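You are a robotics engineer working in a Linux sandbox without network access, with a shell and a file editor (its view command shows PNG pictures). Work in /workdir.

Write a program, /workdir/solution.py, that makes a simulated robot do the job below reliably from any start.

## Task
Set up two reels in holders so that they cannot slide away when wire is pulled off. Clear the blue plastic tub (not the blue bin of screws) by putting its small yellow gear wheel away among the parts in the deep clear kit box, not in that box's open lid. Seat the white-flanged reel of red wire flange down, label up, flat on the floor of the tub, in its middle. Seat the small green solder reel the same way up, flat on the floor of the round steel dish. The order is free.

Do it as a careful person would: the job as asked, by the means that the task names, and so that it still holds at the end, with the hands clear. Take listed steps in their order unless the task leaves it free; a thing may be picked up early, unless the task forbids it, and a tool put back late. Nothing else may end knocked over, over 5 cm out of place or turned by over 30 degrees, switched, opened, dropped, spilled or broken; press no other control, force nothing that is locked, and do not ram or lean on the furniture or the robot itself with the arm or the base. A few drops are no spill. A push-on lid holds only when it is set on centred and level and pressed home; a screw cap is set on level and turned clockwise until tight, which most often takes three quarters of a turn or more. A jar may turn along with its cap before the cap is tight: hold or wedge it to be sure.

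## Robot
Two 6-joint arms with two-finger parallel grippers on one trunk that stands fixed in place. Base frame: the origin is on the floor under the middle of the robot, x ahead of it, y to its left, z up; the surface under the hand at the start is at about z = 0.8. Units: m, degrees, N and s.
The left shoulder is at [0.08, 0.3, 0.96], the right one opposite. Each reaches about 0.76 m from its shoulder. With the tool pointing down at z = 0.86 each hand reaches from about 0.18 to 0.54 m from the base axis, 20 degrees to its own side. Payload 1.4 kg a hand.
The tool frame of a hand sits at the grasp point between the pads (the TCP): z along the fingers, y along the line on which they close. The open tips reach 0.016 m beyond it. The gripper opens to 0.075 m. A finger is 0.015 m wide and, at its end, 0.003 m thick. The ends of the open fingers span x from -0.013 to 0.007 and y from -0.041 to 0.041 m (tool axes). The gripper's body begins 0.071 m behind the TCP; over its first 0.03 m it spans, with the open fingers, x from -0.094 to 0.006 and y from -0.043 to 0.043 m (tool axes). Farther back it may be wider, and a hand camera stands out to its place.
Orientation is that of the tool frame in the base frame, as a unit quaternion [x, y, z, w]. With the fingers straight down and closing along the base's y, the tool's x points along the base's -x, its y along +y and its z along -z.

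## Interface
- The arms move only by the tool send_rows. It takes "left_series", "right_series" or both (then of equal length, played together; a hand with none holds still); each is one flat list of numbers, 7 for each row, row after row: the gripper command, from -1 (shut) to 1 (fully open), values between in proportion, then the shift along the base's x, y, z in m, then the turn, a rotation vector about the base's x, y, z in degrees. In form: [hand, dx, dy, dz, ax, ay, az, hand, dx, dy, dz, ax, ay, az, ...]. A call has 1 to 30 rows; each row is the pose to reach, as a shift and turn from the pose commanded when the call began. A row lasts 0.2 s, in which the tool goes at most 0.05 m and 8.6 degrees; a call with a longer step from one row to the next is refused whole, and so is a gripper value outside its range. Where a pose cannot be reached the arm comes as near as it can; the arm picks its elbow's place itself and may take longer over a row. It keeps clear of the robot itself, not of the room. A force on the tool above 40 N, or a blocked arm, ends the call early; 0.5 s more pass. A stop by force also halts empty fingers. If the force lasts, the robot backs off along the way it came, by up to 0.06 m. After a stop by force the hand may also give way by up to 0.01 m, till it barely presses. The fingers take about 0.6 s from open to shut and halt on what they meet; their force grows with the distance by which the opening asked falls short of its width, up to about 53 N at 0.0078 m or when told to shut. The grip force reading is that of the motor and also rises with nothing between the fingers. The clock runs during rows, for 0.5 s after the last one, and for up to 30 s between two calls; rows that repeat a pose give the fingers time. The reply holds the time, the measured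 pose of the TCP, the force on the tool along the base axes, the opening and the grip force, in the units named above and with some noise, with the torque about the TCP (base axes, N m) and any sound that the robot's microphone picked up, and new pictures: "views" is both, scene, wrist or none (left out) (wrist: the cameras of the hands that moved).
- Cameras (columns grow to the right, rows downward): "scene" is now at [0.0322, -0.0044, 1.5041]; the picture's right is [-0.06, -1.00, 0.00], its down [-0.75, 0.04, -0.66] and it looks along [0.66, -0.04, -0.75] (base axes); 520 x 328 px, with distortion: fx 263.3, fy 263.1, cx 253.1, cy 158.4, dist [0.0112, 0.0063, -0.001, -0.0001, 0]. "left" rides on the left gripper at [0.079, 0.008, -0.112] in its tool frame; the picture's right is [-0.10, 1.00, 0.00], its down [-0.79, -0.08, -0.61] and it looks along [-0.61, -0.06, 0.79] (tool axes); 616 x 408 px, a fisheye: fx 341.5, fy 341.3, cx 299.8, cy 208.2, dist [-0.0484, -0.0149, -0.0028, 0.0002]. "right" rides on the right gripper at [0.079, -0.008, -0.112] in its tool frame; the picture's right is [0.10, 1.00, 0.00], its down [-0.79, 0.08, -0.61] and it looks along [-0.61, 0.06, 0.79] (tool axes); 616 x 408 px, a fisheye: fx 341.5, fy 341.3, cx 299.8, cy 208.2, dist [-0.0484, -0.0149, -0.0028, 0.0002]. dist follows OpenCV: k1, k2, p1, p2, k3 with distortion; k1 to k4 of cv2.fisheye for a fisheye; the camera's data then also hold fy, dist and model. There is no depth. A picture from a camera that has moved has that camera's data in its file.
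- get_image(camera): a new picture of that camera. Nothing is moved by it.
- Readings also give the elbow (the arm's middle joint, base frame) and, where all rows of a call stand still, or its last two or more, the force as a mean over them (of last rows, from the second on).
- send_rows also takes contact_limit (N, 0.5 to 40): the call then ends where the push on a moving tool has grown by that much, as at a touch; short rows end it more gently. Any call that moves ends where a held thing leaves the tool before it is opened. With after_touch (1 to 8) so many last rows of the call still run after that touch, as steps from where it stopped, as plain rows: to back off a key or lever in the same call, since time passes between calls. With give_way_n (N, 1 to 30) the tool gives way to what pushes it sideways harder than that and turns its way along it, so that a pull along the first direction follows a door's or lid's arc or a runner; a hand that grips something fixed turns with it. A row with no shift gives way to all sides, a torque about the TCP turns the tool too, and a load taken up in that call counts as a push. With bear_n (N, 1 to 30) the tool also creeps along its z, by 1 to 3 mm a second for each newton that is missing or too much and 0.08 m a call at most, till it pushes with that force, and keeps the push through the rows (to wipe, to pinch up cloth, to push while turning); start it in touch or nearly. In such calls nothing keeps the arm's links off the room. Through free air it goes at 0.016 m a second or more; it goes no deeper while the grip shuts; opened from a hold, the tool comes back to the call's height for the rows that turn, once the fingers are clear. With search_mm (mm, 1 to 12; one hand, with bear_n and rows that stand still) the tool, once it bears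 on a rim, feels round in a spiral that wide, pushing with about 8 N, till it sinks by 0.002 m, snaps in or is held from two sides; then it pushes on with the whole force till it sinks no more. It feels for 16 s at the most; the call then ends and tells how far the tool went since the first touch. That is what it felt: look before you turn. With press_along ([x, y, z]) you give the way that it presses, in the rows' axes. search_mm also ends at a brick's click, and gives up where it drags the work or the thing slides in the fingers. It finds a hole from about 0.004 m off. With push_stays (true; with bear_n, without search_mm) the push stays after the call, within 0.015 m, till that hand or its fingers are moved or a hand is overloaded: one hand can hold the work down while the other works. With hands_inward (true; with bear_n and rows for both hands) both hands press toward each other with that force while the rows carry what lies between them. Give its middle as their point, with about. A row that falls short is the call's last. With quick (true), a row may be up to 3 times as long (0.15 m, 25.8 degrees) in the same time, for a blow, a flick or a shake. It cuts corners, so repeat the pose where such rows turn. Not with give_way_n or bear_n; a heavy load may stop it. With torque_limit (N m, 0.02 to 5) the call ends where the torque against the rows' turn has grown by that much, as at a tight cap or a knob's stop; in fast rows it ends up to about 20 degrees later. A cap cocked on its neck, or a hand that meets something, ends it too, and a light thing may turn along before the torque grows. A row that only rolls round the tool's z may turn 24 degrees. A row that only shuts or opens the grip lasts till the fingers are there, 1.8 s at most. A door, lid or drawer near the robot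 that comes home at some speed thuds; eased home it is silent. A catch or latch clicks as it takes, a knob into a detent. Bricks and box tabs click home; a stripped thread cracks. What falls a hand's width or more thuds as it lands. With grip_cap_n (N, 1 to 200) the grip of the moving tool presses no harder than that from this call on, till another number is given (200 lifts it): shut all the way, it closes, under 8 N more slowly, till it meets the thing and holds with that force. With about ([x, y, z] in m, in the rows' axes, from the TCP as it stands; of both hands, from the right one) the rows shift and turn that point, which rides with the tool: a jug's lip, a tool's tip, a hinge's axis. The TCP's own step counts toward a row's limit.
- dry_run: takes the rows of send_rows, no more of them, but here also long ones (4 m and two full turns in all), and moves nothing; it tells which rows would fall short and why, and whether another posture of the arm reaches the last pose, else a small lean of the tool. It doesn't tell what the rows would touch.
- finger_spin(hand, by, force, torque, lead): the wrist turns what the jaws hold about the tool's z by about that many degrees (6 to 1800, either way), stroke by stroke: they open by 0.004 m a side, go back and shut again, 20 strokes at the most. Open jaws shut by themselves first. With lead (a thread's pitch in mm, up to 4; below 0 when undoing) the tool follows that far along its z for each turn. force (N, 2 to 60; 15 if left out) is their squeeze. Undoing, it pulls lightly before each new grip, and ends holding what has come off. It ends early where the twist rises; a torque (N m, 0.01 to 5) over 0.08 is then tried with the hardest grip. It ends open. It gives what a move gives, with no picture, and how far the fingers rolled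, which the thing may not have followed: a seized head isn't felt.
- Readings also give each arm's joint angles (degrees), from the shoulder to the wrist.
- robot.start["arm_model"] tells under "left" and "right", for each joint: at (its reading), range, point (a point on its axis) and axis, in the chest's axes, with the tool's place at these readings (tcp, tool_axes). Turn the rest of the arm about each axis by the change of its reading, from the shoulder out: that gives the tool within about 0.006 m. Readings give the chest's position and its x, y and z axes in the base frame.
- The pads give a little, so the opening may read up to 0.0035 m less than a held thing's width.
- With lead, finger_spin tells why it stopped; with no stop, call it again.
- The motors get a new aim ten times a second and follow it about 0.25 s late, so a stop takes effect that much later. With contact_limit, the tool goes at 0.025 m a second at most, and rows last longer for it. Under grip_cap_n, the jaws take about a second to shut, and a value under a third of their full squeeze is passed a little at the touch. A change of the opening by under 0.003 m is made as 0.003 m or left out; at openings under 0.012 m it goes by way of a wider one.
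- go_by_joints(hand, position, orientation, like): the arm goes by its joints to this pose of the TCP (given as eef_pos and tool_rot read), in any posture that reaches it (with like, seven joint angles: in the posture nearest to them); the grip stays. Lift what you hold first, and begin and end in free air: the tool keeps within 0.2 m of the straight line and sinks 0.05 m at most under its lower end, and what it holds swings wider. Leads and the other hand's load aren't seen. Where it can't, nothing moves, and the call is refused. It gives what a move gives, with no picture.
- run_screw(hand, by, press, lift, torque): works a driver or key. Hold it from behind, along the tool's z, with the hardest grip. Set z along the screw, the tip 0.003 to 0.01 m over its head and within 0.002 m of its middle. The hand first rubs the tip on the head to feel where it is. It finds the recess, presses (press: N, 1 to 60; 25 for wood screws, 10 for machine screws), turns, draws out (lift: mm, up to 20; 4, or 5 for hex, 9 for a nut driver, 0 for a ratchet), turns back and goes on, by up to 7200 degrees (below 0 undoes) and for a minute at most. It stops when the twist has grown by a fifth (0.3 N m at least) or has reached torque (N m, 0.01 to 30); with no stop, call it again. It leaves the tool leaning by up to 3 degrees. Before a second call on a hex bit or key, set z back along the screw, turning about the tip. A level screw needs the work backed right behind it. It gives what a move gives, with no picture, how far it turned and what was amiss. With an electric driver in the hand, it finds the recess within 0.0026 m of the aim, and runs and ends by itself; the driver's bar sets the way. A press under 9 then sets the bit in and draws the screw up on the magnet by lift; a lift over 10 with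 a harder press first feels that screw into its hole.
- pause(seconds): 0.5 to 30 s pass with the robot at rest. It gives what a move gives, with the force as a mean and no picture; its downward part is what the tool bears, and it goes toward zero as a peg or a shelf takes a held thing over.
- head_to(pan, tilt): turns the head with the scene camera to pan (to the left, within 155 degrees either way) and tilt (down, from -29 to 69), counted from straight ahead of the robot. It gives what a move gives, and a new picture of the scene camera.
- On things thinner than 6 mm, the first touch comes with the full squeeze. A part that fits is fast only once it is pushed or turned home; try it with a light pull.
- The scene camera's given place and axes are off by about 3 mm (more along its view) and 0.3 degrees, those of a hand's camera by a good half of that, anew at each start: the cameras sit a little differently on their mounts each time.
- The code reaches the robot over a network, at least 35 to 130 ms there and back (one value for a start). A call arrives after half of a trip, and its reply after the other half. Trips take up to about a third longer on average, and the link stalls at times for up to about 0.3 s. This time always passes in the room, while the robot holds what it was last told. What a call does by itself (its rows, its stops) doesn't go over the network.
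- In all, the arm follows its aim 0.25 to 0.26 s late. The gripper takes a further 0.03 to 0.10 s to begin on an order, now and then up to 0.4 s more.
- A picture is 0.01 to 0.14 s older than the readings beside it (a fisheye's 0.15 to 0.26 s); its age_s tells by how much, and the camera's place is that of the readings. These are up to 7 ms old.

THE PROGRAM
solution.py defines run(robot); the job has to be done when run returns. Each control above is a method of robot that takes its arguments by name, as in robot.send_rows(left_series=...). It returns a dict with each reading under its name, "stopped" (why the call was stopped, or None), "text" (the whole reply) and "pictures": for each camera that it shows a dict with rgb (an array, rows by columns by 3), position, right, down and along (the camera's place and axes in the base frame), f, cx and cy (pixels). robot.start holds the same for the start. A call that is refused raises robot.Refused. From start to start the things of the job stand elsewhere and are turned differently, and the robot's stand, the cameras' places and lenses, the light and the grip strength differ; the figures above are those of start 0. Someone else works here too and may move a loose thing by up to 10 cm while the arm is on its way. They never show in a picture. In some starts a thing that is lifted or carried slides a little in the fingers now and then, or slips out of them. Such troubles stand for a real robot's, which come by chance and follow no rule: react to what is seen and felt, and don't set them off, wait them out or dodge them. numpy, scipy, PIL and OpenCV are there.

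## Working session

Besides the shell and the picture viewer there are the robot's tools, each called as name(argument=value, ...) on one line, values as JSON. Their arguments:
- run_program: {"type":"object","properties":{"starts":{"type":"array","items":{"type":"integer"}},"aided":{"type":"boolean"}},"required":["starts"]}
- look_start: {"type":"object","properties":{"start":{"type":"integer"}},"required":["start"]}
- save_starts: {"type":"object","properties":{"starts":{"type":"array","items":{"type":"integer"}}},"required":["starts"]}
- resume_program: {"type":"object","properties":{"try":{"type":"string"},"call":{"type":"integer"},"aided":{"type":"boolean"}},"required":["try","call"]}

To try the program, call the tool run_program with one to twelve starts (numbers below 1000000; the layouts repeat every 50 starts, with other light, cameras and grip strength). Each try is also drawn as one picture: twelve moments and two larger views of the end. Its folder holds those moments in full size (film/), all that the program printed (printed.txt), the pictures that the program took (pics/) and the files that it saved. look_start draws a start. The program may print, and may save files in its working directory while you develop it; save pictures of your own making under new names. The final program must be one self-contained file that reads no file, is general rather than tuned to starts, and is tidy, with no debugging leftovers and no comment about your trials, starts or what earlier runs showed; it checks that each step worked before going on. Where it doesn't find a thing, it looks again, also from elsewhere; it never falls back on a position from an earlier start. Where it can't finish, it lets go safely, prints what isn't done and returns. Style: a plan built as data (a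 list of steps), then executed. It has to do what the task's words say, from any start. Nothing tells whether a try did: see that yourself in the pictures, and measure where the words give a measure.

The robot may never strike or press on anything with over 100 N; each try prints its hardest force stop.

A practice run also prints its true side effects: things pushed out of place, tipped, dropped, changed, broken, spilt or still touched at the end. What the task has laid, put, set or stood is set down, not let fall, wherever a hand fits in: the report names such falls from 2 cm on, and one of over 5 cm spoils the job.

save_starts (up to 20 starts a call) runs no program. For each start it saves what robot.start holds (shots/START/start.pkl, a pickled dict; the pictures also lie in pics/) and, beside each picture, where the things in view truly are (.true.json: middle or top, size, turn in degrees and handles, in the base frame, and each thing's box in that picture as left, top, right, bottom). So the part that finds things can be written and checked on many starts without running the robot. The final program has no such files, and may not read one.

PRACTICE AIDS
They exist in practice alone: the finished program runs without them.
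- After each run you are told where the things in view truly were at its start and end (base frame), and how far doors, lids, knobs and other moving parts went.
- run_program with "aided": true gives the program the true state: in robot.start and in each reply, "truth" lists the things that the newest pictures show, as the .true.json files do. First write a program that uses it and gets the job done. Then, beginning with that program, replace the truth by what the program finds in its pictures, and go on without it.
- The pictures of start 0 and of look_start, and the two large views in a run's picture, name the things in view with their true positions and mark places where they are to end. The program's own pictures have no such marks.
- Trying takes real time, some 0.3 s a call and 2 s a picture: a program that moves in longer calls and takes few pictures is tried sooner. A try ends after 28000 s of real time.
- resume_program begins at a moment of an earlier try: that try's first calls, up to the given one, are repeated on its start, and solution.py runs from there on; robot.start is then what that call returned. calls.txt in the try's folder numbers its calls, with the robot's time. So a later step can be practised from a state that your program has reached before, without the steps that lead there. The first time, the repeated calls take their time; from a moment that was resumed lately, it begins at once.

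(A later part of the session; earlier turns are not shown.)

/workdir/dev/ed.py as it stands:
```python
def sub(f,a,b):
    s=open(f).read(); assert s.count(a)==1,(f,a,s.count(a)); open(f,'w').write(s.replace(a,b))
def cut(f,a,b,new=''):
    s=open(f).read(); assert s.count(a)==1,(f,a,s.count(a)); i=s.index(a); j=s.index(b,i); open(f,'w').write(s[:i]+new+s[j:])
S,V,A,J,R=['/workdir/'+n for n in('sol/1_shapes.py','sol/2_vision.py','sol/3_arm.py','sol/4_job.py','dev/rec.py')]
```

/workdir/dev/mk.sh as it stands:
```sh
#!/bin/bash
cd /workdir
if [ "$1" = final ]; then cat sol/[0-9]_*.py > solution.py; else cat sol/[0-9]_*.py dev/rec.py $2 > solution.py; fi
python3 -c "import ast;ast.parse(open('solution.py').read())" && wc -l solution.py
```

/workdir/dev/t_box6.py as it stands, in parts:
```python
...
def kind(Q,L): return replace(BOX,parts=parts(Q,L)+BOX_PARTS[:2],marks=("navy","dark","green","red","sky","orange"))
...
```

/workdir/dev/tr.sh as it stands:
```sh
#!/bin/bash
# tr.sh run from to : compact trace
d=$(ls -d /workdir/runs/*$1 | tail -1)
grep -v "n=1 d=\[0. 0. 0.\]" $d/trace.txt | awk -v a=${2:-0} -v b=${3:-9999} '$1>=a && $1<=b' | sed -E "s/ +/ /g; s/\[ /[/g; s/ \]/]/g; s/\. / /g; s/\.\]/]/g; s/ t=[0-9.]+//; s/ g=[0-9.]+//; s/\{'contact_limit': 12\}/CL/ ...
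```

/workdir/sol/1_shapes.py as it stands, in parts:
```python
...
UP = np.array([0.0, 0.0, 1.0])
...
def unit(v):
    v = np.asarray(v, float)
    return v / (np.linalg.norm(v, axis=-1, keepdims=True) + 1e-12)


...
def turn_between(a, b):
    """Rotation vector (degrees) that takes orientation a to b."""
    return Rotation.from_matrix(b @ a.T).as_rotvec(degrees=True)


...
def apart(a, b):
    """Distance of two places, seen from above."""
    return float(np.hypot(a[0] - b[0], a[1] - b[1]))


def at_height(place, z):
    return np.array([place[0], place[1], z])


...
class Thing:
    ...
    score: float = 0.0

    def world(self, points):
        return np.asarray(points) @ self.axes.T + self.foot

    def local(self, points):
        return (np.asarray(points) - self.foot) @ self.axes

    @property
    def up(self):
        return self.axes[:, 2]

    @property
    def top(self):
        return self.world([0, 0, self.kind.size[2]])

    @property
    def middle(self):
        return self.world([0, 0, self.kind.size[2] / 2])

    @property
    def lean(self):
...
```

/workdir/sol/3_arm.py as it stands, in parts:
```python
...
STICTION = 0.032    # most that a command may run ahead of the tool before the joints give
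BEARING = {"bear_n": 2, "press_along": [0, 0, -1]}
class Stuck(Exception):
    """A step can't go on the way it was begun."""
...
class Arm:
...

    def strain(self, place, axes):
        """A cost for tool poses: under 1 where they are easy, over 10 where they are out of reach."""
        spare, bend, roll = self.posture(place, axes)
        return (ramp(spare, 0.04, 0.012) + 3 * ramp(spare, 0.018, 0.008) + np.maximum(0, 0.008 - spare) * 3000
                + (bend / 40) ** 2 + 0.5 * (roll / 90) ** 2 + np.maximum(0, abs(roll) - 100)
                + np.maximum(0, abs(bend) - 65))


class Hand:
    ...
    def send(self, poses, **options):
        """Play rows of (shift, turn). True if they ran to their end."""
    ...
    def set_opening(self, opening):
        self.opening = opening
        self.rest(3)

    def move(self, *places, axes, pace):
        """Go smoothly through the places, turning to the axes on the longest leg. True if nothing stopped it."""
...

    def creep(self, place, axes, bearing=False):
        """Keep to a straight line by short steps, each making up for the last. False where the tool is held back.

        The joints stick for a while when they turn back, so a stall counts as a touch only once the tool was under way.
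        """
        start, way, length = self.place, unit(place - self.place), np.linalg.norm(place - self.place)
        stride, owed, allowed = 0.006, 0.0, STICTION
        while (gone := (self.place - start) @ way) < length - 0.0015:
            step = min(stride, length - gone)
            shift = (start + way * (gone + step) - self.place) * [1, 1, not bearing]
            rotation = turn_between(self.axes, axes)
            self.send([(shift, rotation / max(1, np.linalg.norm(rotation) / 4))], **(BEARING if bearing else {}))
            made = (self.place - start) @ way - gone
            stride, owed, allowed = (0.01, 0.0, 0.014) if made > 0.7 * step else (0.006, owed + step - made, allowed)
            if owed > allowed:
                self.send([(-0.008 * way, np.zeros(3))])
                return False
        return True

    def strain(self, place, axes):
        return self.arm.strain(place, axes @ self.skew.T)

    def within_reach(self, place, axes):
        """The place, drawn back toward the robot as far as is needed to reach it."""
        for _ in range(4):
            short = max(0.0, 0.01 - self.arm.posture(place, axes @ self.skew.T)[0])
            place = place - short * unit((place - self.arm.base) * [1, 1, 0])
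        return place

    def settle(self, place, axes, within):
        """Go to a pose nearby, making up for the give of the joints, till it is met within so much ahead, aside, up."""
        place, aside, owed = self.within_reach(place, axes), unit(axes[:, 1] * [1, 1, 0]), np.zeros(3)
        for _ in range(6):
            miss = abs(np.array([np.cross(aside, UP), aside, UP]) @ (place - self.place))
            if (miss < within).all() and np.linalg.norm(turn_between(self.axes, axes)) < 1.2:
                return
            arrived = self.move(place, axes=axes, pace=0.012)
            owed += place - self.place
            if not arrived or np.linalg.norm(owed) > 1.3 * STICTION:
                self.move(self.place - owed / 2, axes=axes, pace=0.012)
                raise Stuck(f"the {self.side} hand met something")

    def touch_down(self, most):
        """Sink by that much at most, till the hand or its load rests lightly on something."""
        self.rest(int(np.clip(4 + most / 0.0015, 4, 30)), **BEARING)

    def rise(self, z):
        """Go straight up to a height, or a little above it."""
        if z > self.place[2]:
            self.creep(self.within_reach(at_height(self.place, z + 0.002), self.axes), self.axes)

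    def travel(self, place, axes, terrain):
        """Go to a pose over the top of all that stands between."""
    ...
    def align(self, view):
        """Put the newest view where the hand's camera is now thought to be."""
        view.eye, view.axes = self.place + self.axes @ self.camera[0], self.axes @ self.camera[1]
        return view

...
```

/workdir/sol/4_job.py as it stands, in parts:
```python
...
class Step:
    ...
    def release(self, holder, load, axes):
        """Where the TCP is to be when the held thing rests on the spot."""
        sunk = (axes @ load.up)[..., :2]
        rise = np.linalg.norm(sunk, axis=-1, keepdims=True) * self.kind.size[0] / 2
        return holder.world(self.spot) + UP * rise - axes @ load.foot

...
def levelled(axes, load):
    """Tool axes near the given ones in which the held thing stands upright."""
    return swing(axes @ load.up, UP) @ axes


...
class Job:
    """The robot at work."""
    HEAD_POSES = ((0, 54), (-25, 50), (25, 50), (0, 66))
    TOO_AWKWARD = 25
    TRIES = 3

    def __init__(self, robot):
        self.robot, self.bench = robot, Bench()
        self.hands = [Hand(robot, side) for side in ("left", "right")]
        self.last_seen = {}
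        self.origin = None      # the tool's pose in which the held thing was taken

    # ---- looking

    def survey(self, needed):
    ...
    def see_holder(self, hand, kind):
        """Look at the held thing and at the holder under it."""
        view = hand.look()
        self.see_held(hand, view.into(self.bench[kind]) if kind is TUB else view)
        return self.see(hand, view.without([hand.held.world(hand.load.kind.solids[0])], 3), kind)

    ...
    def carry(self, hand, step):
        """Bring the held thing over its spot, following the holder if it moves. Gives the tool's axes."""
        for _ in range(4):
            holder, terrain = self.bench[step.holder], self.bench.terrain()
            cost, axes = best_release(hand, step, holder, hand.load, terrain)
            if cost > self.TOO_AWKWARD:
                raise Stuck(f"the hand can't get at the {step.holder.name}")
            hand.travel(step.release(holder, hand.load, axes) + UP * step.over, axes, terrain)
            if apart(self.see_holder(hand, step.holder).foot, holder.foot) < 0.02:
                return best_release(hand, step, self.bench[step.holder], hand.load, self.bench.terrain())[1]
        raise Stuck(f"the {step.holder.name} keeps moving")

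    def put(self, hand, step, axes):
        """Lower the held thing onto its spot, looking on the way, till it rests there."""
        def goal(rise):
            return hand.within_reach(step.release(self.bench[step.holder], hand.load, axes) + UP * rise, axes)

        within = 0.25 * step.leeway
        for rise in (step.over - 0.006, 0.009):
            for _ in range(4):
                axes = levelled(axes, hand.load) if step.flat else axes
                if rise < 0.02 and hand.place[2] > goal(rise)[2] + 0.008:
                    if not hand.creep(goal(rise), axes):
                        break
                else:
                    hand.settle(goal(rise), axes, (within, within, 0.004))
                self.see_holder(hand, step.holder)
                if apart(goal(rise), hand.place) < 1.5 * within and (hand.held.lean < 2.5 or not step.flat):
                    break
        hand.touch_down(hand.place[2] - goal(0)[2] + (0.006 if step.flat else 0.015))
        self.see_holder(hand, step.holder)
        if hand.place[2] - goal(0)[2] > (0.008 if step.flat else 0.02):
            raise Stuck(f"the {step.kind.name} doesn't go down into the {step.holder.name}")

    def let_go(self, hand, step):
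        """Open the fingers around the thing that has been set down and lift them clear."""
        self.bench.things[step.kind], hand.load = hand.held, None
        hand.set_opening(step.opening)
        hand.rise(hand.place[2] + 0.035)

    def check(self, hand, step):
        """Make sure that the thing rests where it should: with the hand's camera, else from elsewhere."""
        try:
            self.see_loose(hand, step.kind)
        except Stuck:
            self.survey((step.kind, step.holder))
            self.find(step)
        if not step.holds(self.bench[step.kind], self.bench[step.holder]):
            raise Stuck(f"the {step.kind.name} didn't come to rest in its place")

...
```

View /workdir/runs/010_start0/film.png

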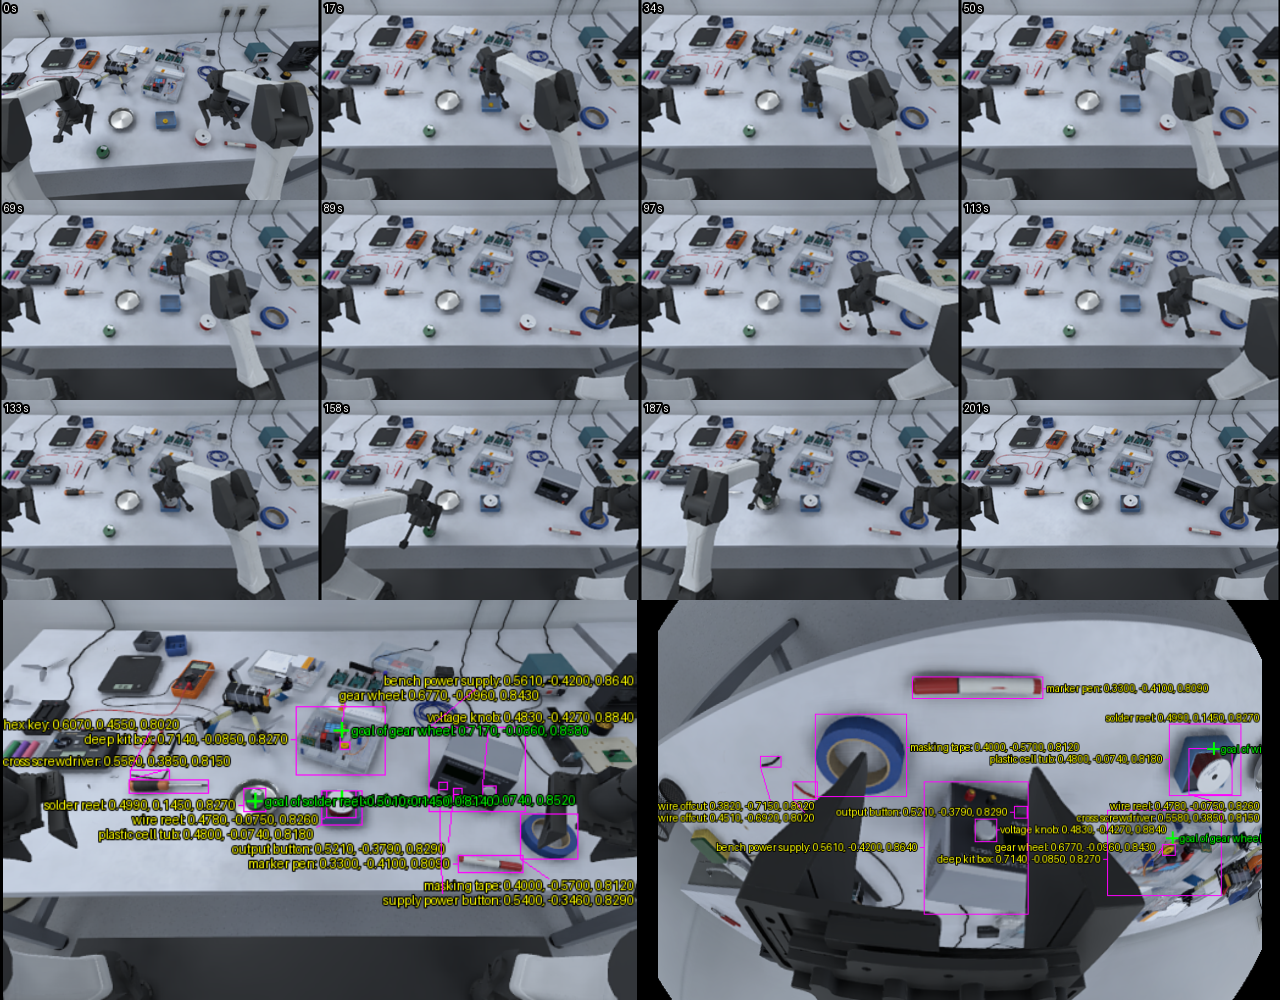

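```bash
cd /workdir; W=170 dev/tr.sh 010_start9 0 60
```

```text
 1 l n=1 d=[0 0 5] w=[0 0 0] err=[-2.4 0.1 -3.5] at=[395.7 303 885.9] F=[-1.5 0 -1.3] gap=75.0 
 2 l n=1 d=[2.4 -0.1 3.5] w=[-0 -0.7 -0] err=[0.4 -0.1 -1.3] at=[398.5 302.8 888.1] F=[3.1 0.2 -0.4] gap=75.0 
 3 l n=10 d=[-138.6 117.2 131.9] w=[1.3 -9.6 19.9] err=[2.2 0.1 0.5] at=[262.1 420.1 1020.5] F=[0.8 -0.2 -1.1] gap=75.0 
 4 r n=1 d=[0 0 5] w=[0 0 0] err=[-1.7 0.5 -3.2] at=[395.6 -299.2 886] F=[-4 -0.5 -1.9] gap=75.0 
 5 r n=1 d=[1.7 -0.5 3.2] w=[0 -0.5 -0.1] err=[-0.2 0.1 -1] at=[397.1 -299.6 888.2] F=[-0.1 -0.4 -1.6] gap=75.0 
 6 r n=10 d=[-137.2 -120.4 131.8] w=[-1.3 -10.1 -20.5] err=[1.7 -1.1 0.8] at=[261.6 -421.1 1020.8] F=[1.5 0.3 -0.7] gap=75.0 
 7 SURVEY power supply [621.3 -365 800] 0.89; kit box [779.5 -29.7 800] 0.71; tub [541.8 -25.2 800] 0.92; dish [461 117 800] 0.78; wire reel [510.2 -196 800] 0.81; solder
 7 == approach
 7 best_grasp left cost=2.7 head=-34 tilt=30 roll=0
 7 best_grasp right cost=2.1 head=25 tilt=25 roll=-0
 8 r n=19 d=[270.5 392.6 -140] w=[0.8 -15.4 44.6] err=[1.4 -0.9 8.4] at=[533.5 -29.4 889.2] F=[-6.2 -5.3 -1.3] gap=38.0 
 10 see tub s=0.96 at=[526.1 -29.6 799.1] moved=[-15.7 -4.4 -0.9] skew=[0.5 0.9 -0.2] tit=[29.3 3.1 46.1]
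 10 see gear wheel s=0.90 at=[526.1 -29.3 804.3] moved=[2 -0 1.2] lean=0.9 skew=[0.5 0.9 -0.2] tit=[39.6 3.4 68.6]
 10 best_grasp right cost=1.4 head=10 tilt=25 roll=-0
 10 == straddle
 11 r n=5 d=[-15.8 -1.4 -38.2] w=[0.2 0.3 -14.1] err=[-1.9 0.3 -11.2] at=[515.8 -30.5 839.9] F=[4.6 2.1 0] gap=38.0 
 12 r n=2 d=[1.9 -0.3 11.2] w=[0.6 -1.3 -0.8] err=[-0.7 0.1 -1.2] at=[517 -30.7 849.9] F=[4.4 1.1 -0.1] gap=38.0 
 14 see tub s=0.97 at=[529.2 -28.3 799.1] moved=[3.1 1.3 -0] skew=[-0.1 1.4 0] tit=[-5.2 0 18.6]
 14 see gear wheel s=0.96 at=[527.8 -28.3 804.4] moved=[-1.5 -0.3 0.1] lean=1.1 skew=[-0.1 1.4 0] tit=[6.3 -0 40.5]
 15 r n=1 d=[0.6 0.2 -6] w=[-0.7 -0.6 -0] err=[1.6 -0.2 4.9] at=[519.2 -30.7 848.7] F=[5.5 2.7 0.3] gap=38.0 
 16 r n=1 d=[-1.5 0.3 -6.2] w=[-0.2 0.5 0.3] err=[0.8 0.3 4.1] at=[518.5 -30.1 846.6] F=[3.7 1.8 0.2] gap=38.0 
 17 r n=1 d=[-0.6 -0.2 -6.1] w=[-0.1 0.5 0.1] err=[1.1 0.8 5.2] at=[519 -29.5 845.7] F=[1.1 1.1 1.6] gap=38.0 
 18 r n=1 d=[-1 -0.8 -6.2] w=[-0.4 0.5 0.2] err=[-0.5 0 -1.6] at=[517.5 -30.3 837.9] F=[-9.3 -6.4 -0.8] gap=38.0 
 19 r n=1 d=[1.6 0.4 -9.9] w=[0.1 -0.1 0] err=[-0.4 -0.3 2.4] at=[518.7 -30.2 830.4] F=[0.5 -0.2 1.1] gap=38.0 
 20 r n=1 d=[0.6 0.4 -4.2] w=[0.2 -0.2 0.2] err=[0.2 0.3 -1.1] at=[519.5 -29.5 825.1] F=[0.6 0.6 0.7] gap=38.0 
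 22 see tub s=0.97 at=[529.2 -26.9 798.6] moved=[-0.1 1.4 -0.5] skew=[2.1 1.1 -1] tit=[-13.3 0.4 -4.4]
 23 r n=8 d=[0 0 0] w=[0 0 0] err=[2.3 1.5 -4] at=[521.7 -28 820.9] F=[0.9 -0.4 4.9] gap=38.0 BEAR 
 23 == pick
 24 r n=3 d=[0 0 0] w=[0 0 0] err=[0.5 -0.3 0] at=[522.2 -28.3 820.9] F=[-3.2 -1 3.1] gap=23.9 
 25 r n=1 d=[0 0 6] w=[0 0 0] err=[-0.2 0.3 -5.8] at=[522 -28 821.1] F=[-5.3 -3.2 1.6] gap=23.9 
 26 r n=1 d=[0.2 -0.3 6] w=[0 0 0] err=[-1.6 -1.2 -5.4] at=[520.6 -29.5 821.7] F=[-0.9 -0.5 0] gap=23.9 
 27 r n=1 d=[1.6 1.2 6] w=[0.3 -0.5 0.1] err=[-3.1 -2 -5.1] at=[519.1 -30.3 822.6] F=[-3.1 -2.3 -1.5] gap=23.9 
 28 r n=1 d=[3.1 2 6] w=[0.5 -0.8 -0] err=[-1.9 -1.2 -4.4] at=[520.3 -29.5 824.2] F=[1.6 0.9 -0.3] gap=23.9 
 29 r n=1 d=[1.9 1.2 6] w=[0.6 -0.5 -0.1] err=[-0.5 -0.6 -3.3] at=[521.7 -28.9 826.9] F=[-1.6 -1.3 -1.9] gap=23.9 
 30 r n=1 d=[0.5 0.6 4] w=[0.3 -0.5 0.1] err=[-0.2 0.5 -1.7] at=[522 -27.8 829.2] F=[4.8 3.4 -2] gap=23.9 
 31 r n=1 d=[0.2 -0.5 1.7] w=[0.1 -0.1 0] err=[1.4 0 0.8] at=[523.6 -28.3 831.7] F=[9 6 -0.8] gap=23.9 
 33 held s=0.89 top=[1.2 -0.8 11.1] up=[-20.6 -1.3 -53.5] foot=[527.9 -27.9 816] lean=5.4
 33 == carry
 33 best_release right cost=4.6 head=21 tilt=65 roll=-0
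 34 r n=1 d=[0 0 6] w=[0 0 0] err=[-1.4 -0.3 -2.7] at=[521.9 -27.9 835.7] F=[0.4 0.1 -2.6] gap=23.9 
 35 r n=1 d=[1.4 0.3 6] w=[0 -0.1 0] err=[1.1 0.5 2] at=[524.4 -27.1 843.7] F=[1.4 -0.4 -2.5] gap=23.9 
 36 r n=1 d=[-1.1 -0.5 10] w=[-0.1 0.2 -0] err=[-0.2 -0.2 -2.2] at=[523.1 -27.8 851.5] F=[0.5 0.6 -4.5] gap=23.9 
 37 r n=1 d=[0.2 0.2 10] w=[0 0 -0.1] err=[0.9 1.8 0.9] at=[524.2 -25.8 862.4] F=[6.1 3 -1.7] gap=23.9 
 38 r n=1 d=[-0.9 -1.8 10] w=[-0 0.1 0] err=[-0.4 0.5 0.5] at=[522.9 -27.1 872.9] F=[6.4 4.1 -1.7] gap=23.9 
 39 r n=1 d=[0.4 -0.5 10] w=[-0 0.1 0] err=[-0.3 -1 -0.8] at=[523 -28.6 882.1] F=[-0.7 0.1 -2.2] gap=23.9 
 40 r n=1 d=[0.3 1 10] w=[0.1 0 0.1] err=[1.2 -0.9 3.6] at=[524.5 -28.5 895.7] F=[-9.5 -5.1 -3.4] gap=23.9 
 41 r n=12 d=[190.6 -20.2 -4.6] w=[12 -36.7 10.7] err=[-0.3 2.6 14.8] at=[714.8 -46.1 905.9] F=[-4.4 -0.5 0.9] gap=23.9 
 43 held s=0.74 top=[3.4 -0.3 9.4] up=[-16.3 -0.2 -54.9] foot=[725.8 -42 895] lean=49.1
 43 see kit box s=0.61 at=[765.2 -38.2 798.8] moved=[-14.4 -8.5 -1.2] lean=1.0 skew=[2.1 1.1 -1] tit=[26.6 -10.4 67.3]
 43 best_release right cost=4.4 head=21 tilt=65 roll=0
 43 == put
 44 r n=4 d=[-12.9 -5.7 -20] w=[-0.6 0.4 -0.1] err=[-2.1 0.6 -21.7] at=[699.8 -51.2 864.2] F=[-0.2 -0.2 -0.1] gap=23.9 
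 45 r n=3 d=[2.1 -0.6 21.7] w=[0.3 -1.6 -0.2] err=[1.3 -0.2 0.3] at=[703.2 -52 886.2] F=[2.9 0.5 -2] gap=23.9 
 47 held s=0.70 top=[3.9 -0.1 9] up=[-16.7 0.1 -54.8] foot=[713.5 -48.2 875.2] lean=48.5
 47 !! gear wheel in the kit box, try 1: the kit box doesn't show in the right hand's camera
 47 == put_back
 48 r n=1 d=[0 0 6] w=[0 0 0] err=[0.1 -0.1 1.4] at=[703.3 -52.1 893.8] F=[1.4 0.7 -2.5] gap=23.9 
 49 r n=1 d=[-0.1 0.1 2.1] w=[-0.1 0.4 0.1] err=[-0.9 -0.4 -2.9] at=[702.3 -52.4 893] F=[-2.1 -0.1 -1.9] gap=23.9 
 50 r n=1 d=[0.9 0.4 2.9] w=[0.2 -0.4 0.1] err=[1.2 0.4 3.7] at=[704.4 -51.6 899.6] F=[8.1 2.5 -1.7] gap=23.9 
 51 r n=13 d=[-182.2 23.3 -38.7] w=[-12.5 37.5 -11.2] err=[2.6 -2.2 17.1] at=[524.8 -30.5 878] F=[5.2 2.5 2.2] gap=23.9 
 52 r n=3 d=[-2.6 2.2 -17.1] w=[-0.3 1.3 -0.4] err=[0.3 0.1 2.7] at=[522.5 -28.2 863.6] F=[-6.6 -4.4 0.4] gap=23.9 
 53 r n=1 d=[-0 -0 -6] w=[0.1 0.5 0] err=[0.2 0.3 0.1] at=[522.7 -27.9 857.7] F=[0.6 -0.3 2.2] gap=23.9 
 54 r n=1 d=[-0.3 -0.3 -10] w=[0 0.3 -0.1] err=[0.2 -0.3 -1.1] at=[522.6 -28.5 846.6] F=[5.8 4 1.9] gap=23.9 
 55 r n=1 d=[-0.3 0.2 -10] w=[0.2 -0.5 0.4] err=[-0.5 0.3 -0] at=[521.8 -28 836.6] F=[0.9 0.5 1.9] gap=23.9 
 56 r n=1 d=[0.4 -0.3 -9.7] w=[0.1 -0.2 0.2] err=[0.5 0.9 -0] at=[522.7 -27.4 826.9] F=[-0.3 -0.5 2.3] gap=23.9 
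 57 r n=10 d=[0 0 0] w=[0 0 0] err=[3.8 2 -6] at=[526.5 -25.4 820.9] F=[-0.2 -0.7 4.1] gap=23.9 BEAR 
 57 == let_go
 58 r n=3 d=[0 0 0] w=[0 0 0] err=[1.3 0.7 0.1] at=[527.8 -24.7 821] F=[0.2 -0.2 3.6] gap=38.0 
 59 r n=1 d=[0 0 6] w=[0 0 0] err=[-0.1 0.2 -5.6] at=[527.7 -24.5 821.4] F=[-1.2 -0.1 1.9] gap=38.0 
 60 r n=1 d=[0.1 -0.2 6] w=[0 0 0] err=[-0.3 0.3 -5.7] at=[527.5 -24.4 821.7] F=[-0.7 -1.2 0.9] gap=37.7 
```

```bash
cd /workdir && grep -n "doesn't show" runs/010_start9/trace.txt; C=60,0,560,330 python3 dev/v.py 010_start9 2 1.3 43 47 123 204; grep "kit box" runs/010_start9/trace.txt | grep see; grep "see kit box\|see gear" runs/010_start0/trace.txt
```

```text
61: 47 !! gear wheel in the kit box, try 1: the kit box doesn't show in the right hand's camera
155:123 !! gear wheel in the kit box, try 2: the kit box doesn't show in the right hand's camera
256:204 !! gear wheel in the kit box, try 3: the kit box doesn't show in the right hand's camera
368:296 !! not done: gear wheel in the kit box (the kit box doesn't show in the right hand's camera)
 43    see kit box s=0.61 at=[765.2 -38.2 798.8] moved=[-14.4  -8.5  -1.2] lean=1.0 skew=[ 2.1  1.1 -1. ] top_in_tool=[ 26.6 -10.4  67.3]
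111    see kit box s=0.70 at=[763.3 -32.8 798.9] moved=[-17.5  -2.9   0. ] lean=1.4 skew=[-0.4  0.8  0.2] top_in_tool=[32.6 -4.8 64.7]
115    see kit box s=0.31 at=[763.6 -32.6 802.2] moved=[0.3 0.2 3.3] lean=1.4 skew=[-0.4  0.8  0.2] top_in_tool=[ 2.8 -6.4 67.5]
196    see kit box s=0.59 at=[764.3 -34.3 798.8] moved=[-10.8  -5.2  -3.3] lean=0.8 skew=[-0.4  0.9  0.1] top_in_tool=[ 9.5 -7.8 68.2]
199    see kit box s=0.74 at=[763.1 -34.9 797.3] moved=[-1.2 -0.6 -1.5] lean=1.2 skew=[-0.4  0.9  0.1] top_in_tool=[  5.3 -16.5  68.2]
 10    see gear wheel s=0.90 at=[475.3 -79.1 805.2] moved=[0.2 0.1 1.2] lean=1.1 skew=[ 3.6  1.8 -1. ] top_in_tool=[15.2  5.6 76.6]
 15    see gear wheel s=0.86 at=[477.7 -81.7 806.2] moved=[ 0.1  0.1 -0.9] lean=2.2 skew=[ 4.6  1.4 -1.3] top_in_tool=[-0.1 -1.7 37.8]
 18    see gear wheel s=0.85 at=[478.1 -81.6 806.7] moved=[ 0.4 -0.   0.4] lean=1.5 skew=[ 4.7  0.7 -1.4] top_in_tool=[ 3.8  1.6 40.3]
 26    see gear wheel s=0.91 at=[478.4 -80.4 804.8] moved=[ 0.4 -0.1 -2.6] lean=2.2 skew=[ 4.6  2.3 -1.3] top_in_tool=[-2.5  1.3 18.1]
 46    see kit box s=0.76 at=[714.4 -92.9 803.6] moved=[  2.  -13.    3.6] lean=1.1 skew=[ 4.6  2.3 -1.3] top_in_tool=[-13.6  -8.   78.6]
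 49    see kit box s=0.67 at=[714.3 -94.1 804.9] moved=[-0.1 -1.2  1.3] lean=0.8 skew=[ 4.6  2.3 -1.3] top_in_tool=[-22.2   2.2  65.3]
 55    see kit box s=0.63 at=[715.4 -93.3 804.6] moved=[ 1.1  0.8 -0.3] lean=0.7 skew=[ 4.6  2.3 -1.3] top_in_tool=[-36.2   4.3  54.4]
 58    see kit box s=0.57 at=[717.2 -93.5 805.5] moved=[ 1.8 -0.2  0.9] lean=0.1 skew=[ 4.6  2.3 -1.3] top_in_tool=[-37.7   3.1  41. ]
 69    see kit box s=0.61 at=[716.3 -93.  807.7] moved=[-0.9  0.5  2.2] lean=0.2 skew=[ 4.6  2.3 -1.3] top_in_tool=[-29.4   2.9  41.3]
 69    see gear wheel s=0.86 at=[ 681.4 -100.2  843.8] moved=[12.3  2.7 -7.5] lean=2.9 skew=[ 4.6  2.3 -1.3] top_in_tool=[ 3.5 -0.2 23.4]
```

View /workdir/tmp/m.png

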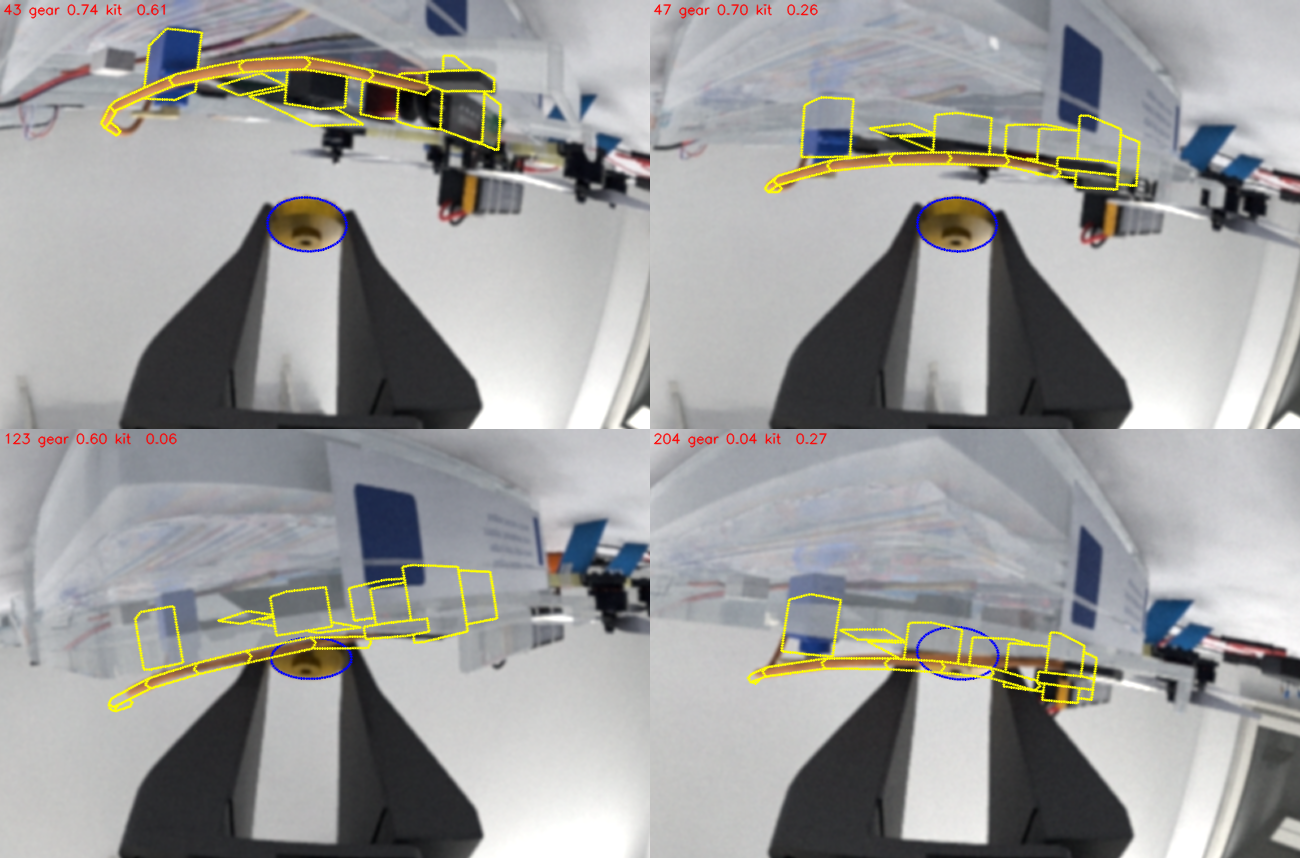

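```bash
cd /workdir && W=150 dev/tr.sh 010_start0 44 140 | sed -E 's/ skew=\[[^]]*\]//; s/ w=\[[^]]*\]//; s/ gap=.*BEAR/ BEAR/; s/ gap=[0-9.]+//'
```

```text
 44 r n=12 d=[177.2 -14.2 -4.6] err=[-1.6 -0.1 11.4] at=[649.3 -95.8 903.8] F=[-8 -2.7 0.2] 
 46 held s=0.93 top=[1.4 -0 9] up=[-5.5 0.2 -57] foot=[658.5 -94.3 892.1] lean=40.1
 46 see kit box s=0.76 at=[714.4 -92.9 803.6] moved=[2 -13 3.6] lean=1.1 tit=[-13.6 -8 78.6]
 46 best_release right cost=3.4 head=8 tilt=45 roll=0
 46 == put
 47 r n=3 d=[4.5 -10.1 -13.3] err=[0.2 1 -0.4] at=[654 -104.9 890.2] F=[-8 -1.9 -0.1] 
 49 held s=0.93 top=[1.8 -0.2 8.6] up=[-4 -0.1 -57.2] foot=[662.8 -103.9 878.5] lean=41.1
 49 see kit box s=0.67 at=[714.3 -94.1 804.9] moved=[-0.1 -1.2 1.3] lean=0.8 tit=[-22.2 2.2 65.3]
 50 r n=1 d=[-0 -0.5 -6] err=[4.1 0.9 7.7] at=[658.2 -104.5 892.1] F=[1 0.7 1.4] 
 51 r n=1 d=[-4.1 -0.8 -5.9] err=[0.5 -0.8 -2.1] at=[654.6 -106.1 884.1] F=[-1.2 -0.7 0.7] 
 52 r n=1 d=[-0.6 -0.3 -10] err=[-0.5 0.2 0.9] at=[653.5 -106.2 875] F=[2.3 1 2.7] 
 53 r n=1 d=[0.5 -0.3 -1.9] err=[-1 1.1 -0.4] at=[653 -105.4 872.7] F=[-6.2 -2.9 2.1] 
 55 held s=0.79 top=[2.5 0.4 7.9] up=[-2.1 1.4 -57.2] foot=[661 -105 861.2] lean=42.6
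 55 see kit box s=0.63 at=[715.4 -93.3 804.6] moved=[1.1 0.8 -0.3] lean=0.7 tit=[-36.2 4.3 54.4]
 56 r n=20 d=[0 0 0] err=[9.1 2.2 -12.5] at=[662.4 -104.1 860.4] F=[-0.2 0.5 4.9] BEAR 
 58 held s=0.26 top=[3.1 -0.3 7.2] up=[-1.4 1.5 -57.3] foot=[670 -103.5 849.1] lean=46.0
 58 see kit box s=0.57 at=[717.2 -93.5 805.5] moved=[1.8 -0.2 0.9] lean=0.1 tit=[-37.7 3.1 41]
 58 == let_go
 59 r n=3 d=[0 0 0] err=[1.7 1 0.3] at=[664.2 -103.1 860.7] F=[0.3 0.7 4.6] 
 60 r n=1 d=[0 0 6] err=[-0.1 -0.1 -5.6] at=[664.1 -103.2 861.1] F=[-4.2 -0.7 2.5] 
 61 r n=1 d=[0.1 0.1 6] err=[-1.2 0.2 -5.4] at=[663 -102.9 861.7] F=[-5 -1.5 0] 
 62 r n=1 d=[1.2 -0.2 6] err=[-3.4 -0.8 -5.8] at=[660.8 -103.9 861.9] F=[-9.2 -4.1 0.6] 
 63 r n=1 d=[3.4 0.8 6] err=[-4.3 -0.7 -4.8] at=[659.9 -103.8 863.1] F=[6.2 1.8 0] 
 64 r n=1 d=[4.3 0.7 6] err=[-2.9 -1.9 -4.9] at=[661.3 -105 864.2] F=[3.4 1.6 0] 
 65 r n=1 d=[2.9 1.9 6] err=[-1.7 -1 -5] at=[662.5 -104.1 865.2] F=[-5.6 -2.2 -1.3] 
 66 r n=1 d=[1.7 1 6] err=[0.5 0.1 -3.4] at=[664.7 -103 867.8] F=[2.9 1.2 -0.9] 
 67 r n=1 d=[-0 -0 -8] err=[1.8 0.8 7.9] at=[666.5 -102.2 867.7] F=[-0.8 1.5 1.1] 
 67 == check
 69 see kit box s=0.61 at=[716.3 -93 807.7] moved=[-0.9 0.5 2.2] lean=0.2 tit=[-29.4 2.9 41.3]
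 69 see gear wheel s=0.86 at=[681.4 -100.2 843.8] moved=[12.3 2.7 -7.5] lean=2.9 tit=[3.5 -0.2 23.4]
 70 r n=1 d=[0 0 6] err=[-0.4 -1.1 -5.9] at=[666.2 -103.6 868] F=[-0.8 -0.9 -2] 
 71 r n=1 d=[0.4 1.1 6] err=[-1.7 -0.7 -4.6] at=[664.9 -103.2 869.4] F=[5.3 1.1 -2.2] 
 72 r n=1 d=[1.7 0.7 6] err=[-0.9 0.3 -3.7] at=[665.7 -102.2 871.7] F=[-1.6 -0.1 -2] 
 73 r n=1 d=[0.9 -0.3 6] err=[1.5 -0.2 0.7] at=[668.1 -102.7 878.4] F=[-5.2 -2.5 -3] 
 74 r n=1 d=[-1.5 0.2 10] err=[2.2 -0.3 4.2] at=[668.8 -102.8 892.6] F=[11 4.3 -1.3] 
 75 r n=1 d=[-2.2 0.3 10] err=[-2.2 1 -4.8] at=[664.4 -101.5 897.8] F=[4.9 1.6 -3.3] 
 76 r n=1 d=[2.2 -1 6] err=[2.5 0.7 8.6] at=[669.1 -101.8 912.4] F=[-7.4 -1.6 -1.8] 
 77 r n=1 d=[-2.5 -0.7 5.5] err=[-1.4 -0.2 -5.9] at=[665.2 -102.7 912] F=[8.9 3.1 -0.4] 
 78 r n=1 d=[1.4 0.2 5.9] err=[-0.4 -1 -1.4] at=[666.2 -103.5 916.5] F=[-8.5 -2.1 -3.9] 
 79 r n=20 d=[-406.2 -316.7 103.5] err=[2.5 1.2 10.9] at=[262.5 -419 1030.9] F=[-0.8 1.8 -2.4] 
 80 SURVEY power supply [560.6 -412.2 800] 0.88; kit box [705.6 -79.6 807.7] 0.71; tub [477.5 -69.7 802.7] 0.89; dish [497 149 800] 0.82; wire reel [3
 80 == approach
 80 best_grasp left cost=3.5 head=-60 tilt=45 roll=0
 80 best_grasp right cost=1.4 head=2 tilt=15 roll=0
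 81 r n=11 d=[103.8 183.8 -129.7] err=[-1.9 -1.1 4.2] at=[364.4 -236.3 905.4] F=[-0.9 0.1 1.4] 
 83 see wire reel s=0.99 at=[364.6 -237.3 799] moved=[-3.1 -2.2 -1] tit=[16.7 -1.7 59.2]
 83 best_grasp right cost=1.4 head=2 tilt=15 roll=0
 83 == straddle
 84 r n=4 d=[-1.2 -1.2 -35.4] err=[1.2 0.5 0.7] at=[364.4 -236.8 870.8] F=[4.1 -0.9 2.5] 
 86 see wire reel s=0.99 at=[365.8 -237.2 798.9] moved=[1.2 0.1 -0] tit=[5.6 -0.2 26.1]
 87 r n=1 d=[0 -0.1 -6] err=[-0.5 -0 -0.8] at=[363.7 -237 863.8] F=[0.6 -0.6 1.2] 
 88 r n=1 d=[0.6 -0.1 -10] err=[0.3 0.9 0.2] at=[364.6 -236.2 854] F=[3.1 0.8 0.1] 
 89 r n=1 d=[-0.3 -1 -10] err=[0.6 -0.4 0.6] at=[364.9 -237.6 844.6] F=[-0.3 0.2 2.2] 
 90 r n=1 d=[-0.5 0.4 -4.5] err=[0.2 -0.1 -0.3] at=[364.6 -237.3 839.8] F=[0.4 0.6 2.4] 
 92 see wire reel s=0.99 at=[367.2 -238.3 799.1] moved=[1.4 -1.1 0.1] tit=[-3.7 -1 -3.4]
 92 == pick
 93 r n=3 d=[0 0 0] err=[0 -0.5 -0.4] at=[364.5 -237.8 839.4] F=[-1.7 1.4 1.7] 
 94 r n=1 d=[0 0 6] err=[-1.1 0.2 -5.5] at=[363.4 -237.6 839.9] F=[-4.3 -1.3 -1.9] 
 95 r n=1 d=[1.1 -0.2 6] err=[-5.4 -1.2 -3.9] at=[359.1 -239 842] F=[3.7 1.8 -2.7] 
 96 r n=1 d=[5.4 1.2 6] err=[-1.6 -0.5 -0.7] at=[362.9 -238.3 847.3] F=[2.6 0.4 -2.5] 
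 97 r n=1 d=[1.6 0.5 2.1] err=[-0.4 0.6 -1.2] at=[364.1 -237.2 848.2] F=[-1.5 -1 -4] 
 99 held s=1.00 top=[-3.6 0.5 -4.1] up=[-15.3 0.2 -55.2] foot=[366.3 -236.9 808.2] lean=0.4
 99 == carry
 99 best_release right cost=1.4 head=35 tilt=16 roll=1
100 r n=1 d=[0 0 6] err=[1.5 0.2 0.4] at=[365.7 -237.1 854.7] F=[0.9 0 -4.5] 
101 r n=1 d=[-1.5 -0.2 10] err=[0.1 -0.7 -0.7] at=[364.3 -238 864] F=[-0.1 0.2 -6] 
102 r n=1 d=[-0.1 0.7 10] err=[0.5 0.3 0] at=[364.7 -237 874] F=[0.1 -0.7 -3.7] 
103 r n=1 d=[-0.5 -0.3 10] err=[-0.3 0.9 0.5] at=[363.9 -236.4 884.5] F=[0.9 -0.3 -4] 
104 r n=1 d=[0.3 -0.9 7.8] err=[0.8 0.6 0.1] at=[365 -236.7 892.4] F=[-0.5 -0.3 -3.6] 
105 r n=12 d=[110.8 165.3 -1.6] err=[2.6 -2.7 7] at=[478.4 -74.1 897.8] F=[-5.5 -3.5 -1.5] 
107 held s=0.98 top=[-3.1 0.4 -4.1] up=[-15.1 -0.2 -55.3] foot=[480.4 -72.1 857.6] lean=1.2
107 see tub s=0.95 at=[474.6 -75.5 803.5] moved=[-2.9 -5.8 0.8] tit=[19 0.3 55.3]
107 best_release right cost=1.3 head=28 tilt=15 roll=-1
107 == put
108 r n=3 d=[-5.3 -2.7 -12.1] err=[0.1 -0.3 -8.2] at=[473.2 -77.1 877.5] F=[6.1 2.8 -1.3] 
109 r n=2 d=[-0.1 0.3 8.2] err=[0.1 0 -2.6] at=[473.2 -76.8 883.1] F=[4.5 1.3 -1.6] 
111 held s=0.98 top=[-3.2 0.2 -4.6] up=[-15 -0.1 -55.3] foot=[474.6 -75.6 843.4] lean=0.2
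111 see tub s=0.95 at=[475.4 -75.4 803.5] moved=[0.9 0.1 0] tit=[8.7 0.1 42.8]
112 r n=1 d=[0.2 0.1 -6] err=[-0.7 -0.4 2] at=[472.7 -77 879.1] F=[5.4 2.6 -1.1] 
113 r n=1 d=[0.8 0.4 -6] err=[0.5 0.6 4] at=[474 -76 877.1] F=[3.8 1.6 -0.1] 
114 r n=1 d=[-0.5 -0.6 -6] err=[-1 -0.1 -1.3] at=[472.5 -76.7 869.8] F=[1.8 -0.4 -1.9] 
115 r n=1 d=[1.3 0.2 -10] err=[1 1 7.9] at=[474.8 -75.5 867.7] F=[-3.6 -3 -1.1] 
116 r n=1 d=[-1 -1 -6] err=[-0.8 -0.4 -1.6] at=[473 -76.9 860.1] F=[-0.8 -0.9 -0.9] 
117 r n=1 d=[0.9 0.5 -3.9] err=[0.2 -0.4 1.8] at=[474.1 -76.8 858] F=[-2.1 -2 -0.9] 
118 r n=1 d=[-0.2 0.4 -1.8] err=[0.4 0.1 0.1] at=[474.3 -76.3 856.3] F=[0.4 -0.6 0.2] 
120 held s=0.98 top=[-3.3 0.4 -3.8] up=[-15.2 0 -55.3] foot=[476 -75 815.8] lean=0.2
120 see tub s=0.97 at=[475.6 -75.7 804.3] moved=[0.2 -0.4 0.8] tit=[2.7 -0.2 15.7]
121 r n=12 d=[0 0 0] err=[1.6 1.3 -11.2] at=[475.9 -75 845] F=[1.2 0.7 3.1] BEAR 
123 held s=0.98 top=[-3 0.1 -4.3] up=[-15.3 0 -55.2] foot=[477.1 -74 804.9] lean=0.4
123 see tub s=0.97 at=[475.9 -75.5 804.1] moved=[0.2 0.3 -0.3] tit=[1.6 -0.5 4.7]
123 == let_go
124 r n=3 d=[0 0 0] err=[1.4 0.6 -1] at=[477.3 -74.3 844] F=[0.8 0.2 1.5] 
125 r n=1 d=[0 0 6] err=[-1.5 -0.5 -5.7] at=[475.8 -74.8 844.3] F=[-4.8 -3.1 -1.1] 
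126 r n=1 d=[1.5 0.5 6] err=[-1.1 -0.6 -4.9] at=[476.2 -74.9 845.4] F=[-2 -1.6 -1.6] 
127 r n=1 d=[1.1 0.6 6] err=[-0.1 0.5 -3.4] at=[477.2 -73.8 848] F=[3.4 0.7 -2.3] 
128 r n=1 d=[0.1 -0.5 6] err=[-1.3 -0.4 -1.9] at=[476 -74.7 852.1] F=[0.7 -0.5 -3.8] 
129 r n=1 d=[1.3 0.4 6] err=[0 0.2 -0.3] at=[477.3 -74.1 857.8] F=[-4.4 -2.2 -2.9] 
130 r n=1 d=[0 -0.2 10] err=[1.8 0.1 -0.3] at=[479.1 -74.2 867.5] F=[4.4 2.6 -1.7] 
131 r n=1 d=[-1.8 -0.1 10] err=[-0.2 0 0.7] at=[477.1 -74.3 878.2] F=[1.5 0.9 -1.8] 
132 r n=1 d=[0.2 0 2.8] err=[0.4 0.7 2.2] at=[477.7 -73.6 883.2] F=[4.3 2 -2.3] 
132 == check
134 see tub s=0.98 at=[475.9 -75.9 803.5] moved=[0 -0.4 -0.6] tit=[15.2 -0.3 41.1]
134 see wire reel s=0.93 at=[476.1 -74.5 805.5] moved=[-0.9 -0.1 1.1] lean=0.5 tit=[11 0.5 30.9]
135 r n=1 d=[0 0 6] err=[-0.9 -0.9 -2] at=[477.3 -75 887.2] F=[-1.3 -1.3 -2.5] 
136 r n=1 d=[0.9 0.9 6] err=[0.2 0.9 1.6] at=[478.4 -73.2 894.8] F=[-4.9 -2 -3.3] 
137 r n=1 d=[-0.2 -0.9 2.4] err=[-0.2 -0.4 -0.6] at=[478 -74.5 896.6] F=[7.1 3.6 -0.5] 
138 r n=17 d=[-218 -345.7 123.4] err=[0.9 2.3 4.7] at=[260.9 -417.9 1024.7] F=[-0.2 1.4 -2.4] 
139 SURVEY power supply [561.1 -410.8 800] 0.86; kit box [704.8 -79.4 807.7] 0.71; tub [477 -69.6 803.5] 0.82; dish [497 149 800] 0.82; wire reel [475
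139 == approach
139 best_grasp left cost=0.2 head=-18 tilt=15 roll=0
139 best_grasp right cost=2.3 head=57 tilt=40 roll=0
140 l n=11 d=[68.9 -207.6 -133.9] err=[-0.3 0.2 7.2] at=[329.8 213.2 892.2] F=[-0.4 0.9 1.3] 
```

```bash
cd /workdir && cat > tmp/e.py <<'E'
exec(open('/workdir/dev/ed.py').read())
cut(A,'    def creep(self','    def strain(self, place, axes):\n        return self.arm','''    def creep(self, place, axes, bearing=False):
        """Keep to a straight line by short steps, each making up for the last. False where the tool is held back.

        The joints stick for a while when they turn back, so a stall counts as a touch only once the tool was under way.
        """
        start, way, length = self.place, unit(place - self.place), np.linalg.norm(place - self.place)
        upward = way[2] > 0.7
        stride, owed, allowed = 0.006, 0.0, STICTION * (2 if upward else 1)
        while (gone := (self.place - start) @ way) < length - 0.0015:
            step = min(stride, length - gone + 0.004 * upward)
            shift = (way * step + 0.6 * (start + way * gone - self.place)) * [1, 1, not bearing]
            rotation = 0.7 * turn_between(self.axes, axes)
            self.send([(shift, rotation / max(1, np.linalg.norm(rotation) / 4))], **(BEARING if bearing else {}))
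            made = (self.place - start) @ way - gone
            stride, owed = (0.01, 0.0) if made > 0.7 * step else (0.006, owed + step - made)
            allowed = allowed if owed or upward else 0.014
            if owed > allowed:
                self.send([(-0.008 * way, np.zeros(3))])
                return False
        return True

''')
cut(A,'    def settle(self','    def touch_down','''    def settle(self, place, axes, within):
        """Line up with a pose nearby, then sink to it, till it is met within so much ahead, aside and up."""
        place, aside, owed = self.within_reach(place, axes), unit(axes[:, 1] * [1, 1, 0]), np.zeros(3)
        for _ in range(7):
            miss = abs(np.array([np.cross(aside, UP), aside, UP]) @ (place - self.place))
            askew = np.linalg.norm(turn_between(self.axes, axes))
            if (miss < within).all() and askew < 1.2:
                return
            if self.place[2] > place[2] + within[2] and apart(place, self.place) < 0.005 and askew < 4:
                arrived = self.creep(place, axes)
            else:
                goal = at_height(place, max(place[2], self.place[2]))
                arrived = self.move(goal, axes=axes, pace=0.012)
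                owed += goal - self.place
            if not arrived or np.linalg.norm(owed) > 1.5 * STICTION:
                self.move(self.place - owed / 2, axes=axes, pace=0.012)
                raise Stuck(f"the {self.side} hand met something")

''')
sub(A,'''    @property
    def held(self):''','''    @property
    def eye(self):
        return self.place + self.axes @ self.camera[0]

    @property
    def held(self):''')
sub(A,"view.eye, view.axes = self.place + self.axes @ self.camera[0], self.axes @ self.camera[1]","view.eye, view.axes = self.eye, self.axes @ self.camera[1]")
sub(A,"self.within_reach(at_height(self.place, z + 0.002), self.axes)","self.within_reach(at_height(self.place, z), self.axes)")
sub(J,'''            hand.travel(step.release(holder, hand.load, axes) + UP * step.over, axes, terrain)
''','''            hand.travel(step.release(holder, hand.load, axes) + UP * step.over, axes, terrain)
            hand.rise(hand.place[2] + holder.top[2] + self.OVERLOOK - hand.eye[2])
''')
sub(J,"    TRIES = 3\n","    TRIES = 3\n    OVERLOOK = 0.022    # how high above a holder's rim a camera has to be to see what is in it\n")
cut(J,'    def put(self','    def check(self','''    def put(self, hand, step, axes):
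        """Lower the held thing onto its spot, looking on the way, till it rests there."""
        def goal(rise):
            return hand.within_reach(step.release(self.bench[step.holder], hand.load, axes) + UP * rise, axes)

        def look():
            if hand.eye[2] > self.bench[step.holder].top[2] + self.OVERLOOK:
                self.see_holder(hand, step.holder)

        within = 0.25 * step.leeway
        for rise in (step.over - 0.006, 0.009):
            for _ in range(4):
                axes = levelled(axes, hand.load) if step.flat else axes
                if rise < 0.02 and hand.place[2] > goal(rise)[2] + 0.008:
                    if not hand.creep(goal(rise), axes):
                        break
                else:
                    hand.settle(goal(rise), axes, (within, within, 0.004))
                look()
                if not step.flat or (apart(goal(rise), hand.place) < 1.5 * within and hand.held.lean < 2.5):
                    break
        hand.touch_down(hand.place[2] - goal(0)[2] + (0.006 if step.flat else 0.015))
        look()
        if hand.place[2] - goal(0)[2] > (0.008 if step.flat else 0.02):
            raise Stuck(f"the {step.kind.name} doesn't go down into the {step.holder.name}")

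    def let_go(self, hand, step):
        """Open the fingers around the thing that has been set down and lift them clear."""
        self.bench.things[step.kind], hand.load = hand.held, None
        hand.set_opening(step.opening)
        hand.rise(hand.place[2] + 0.035)
        hand.rise(hand.place[2] + self.bench[step.holder].top[2] + 2.5 * self.OVERLOOK - hand.eye[2])

''')
E
python3 tmp/e.py && dev/mk.sh
```

```text
1410 solution.py
```

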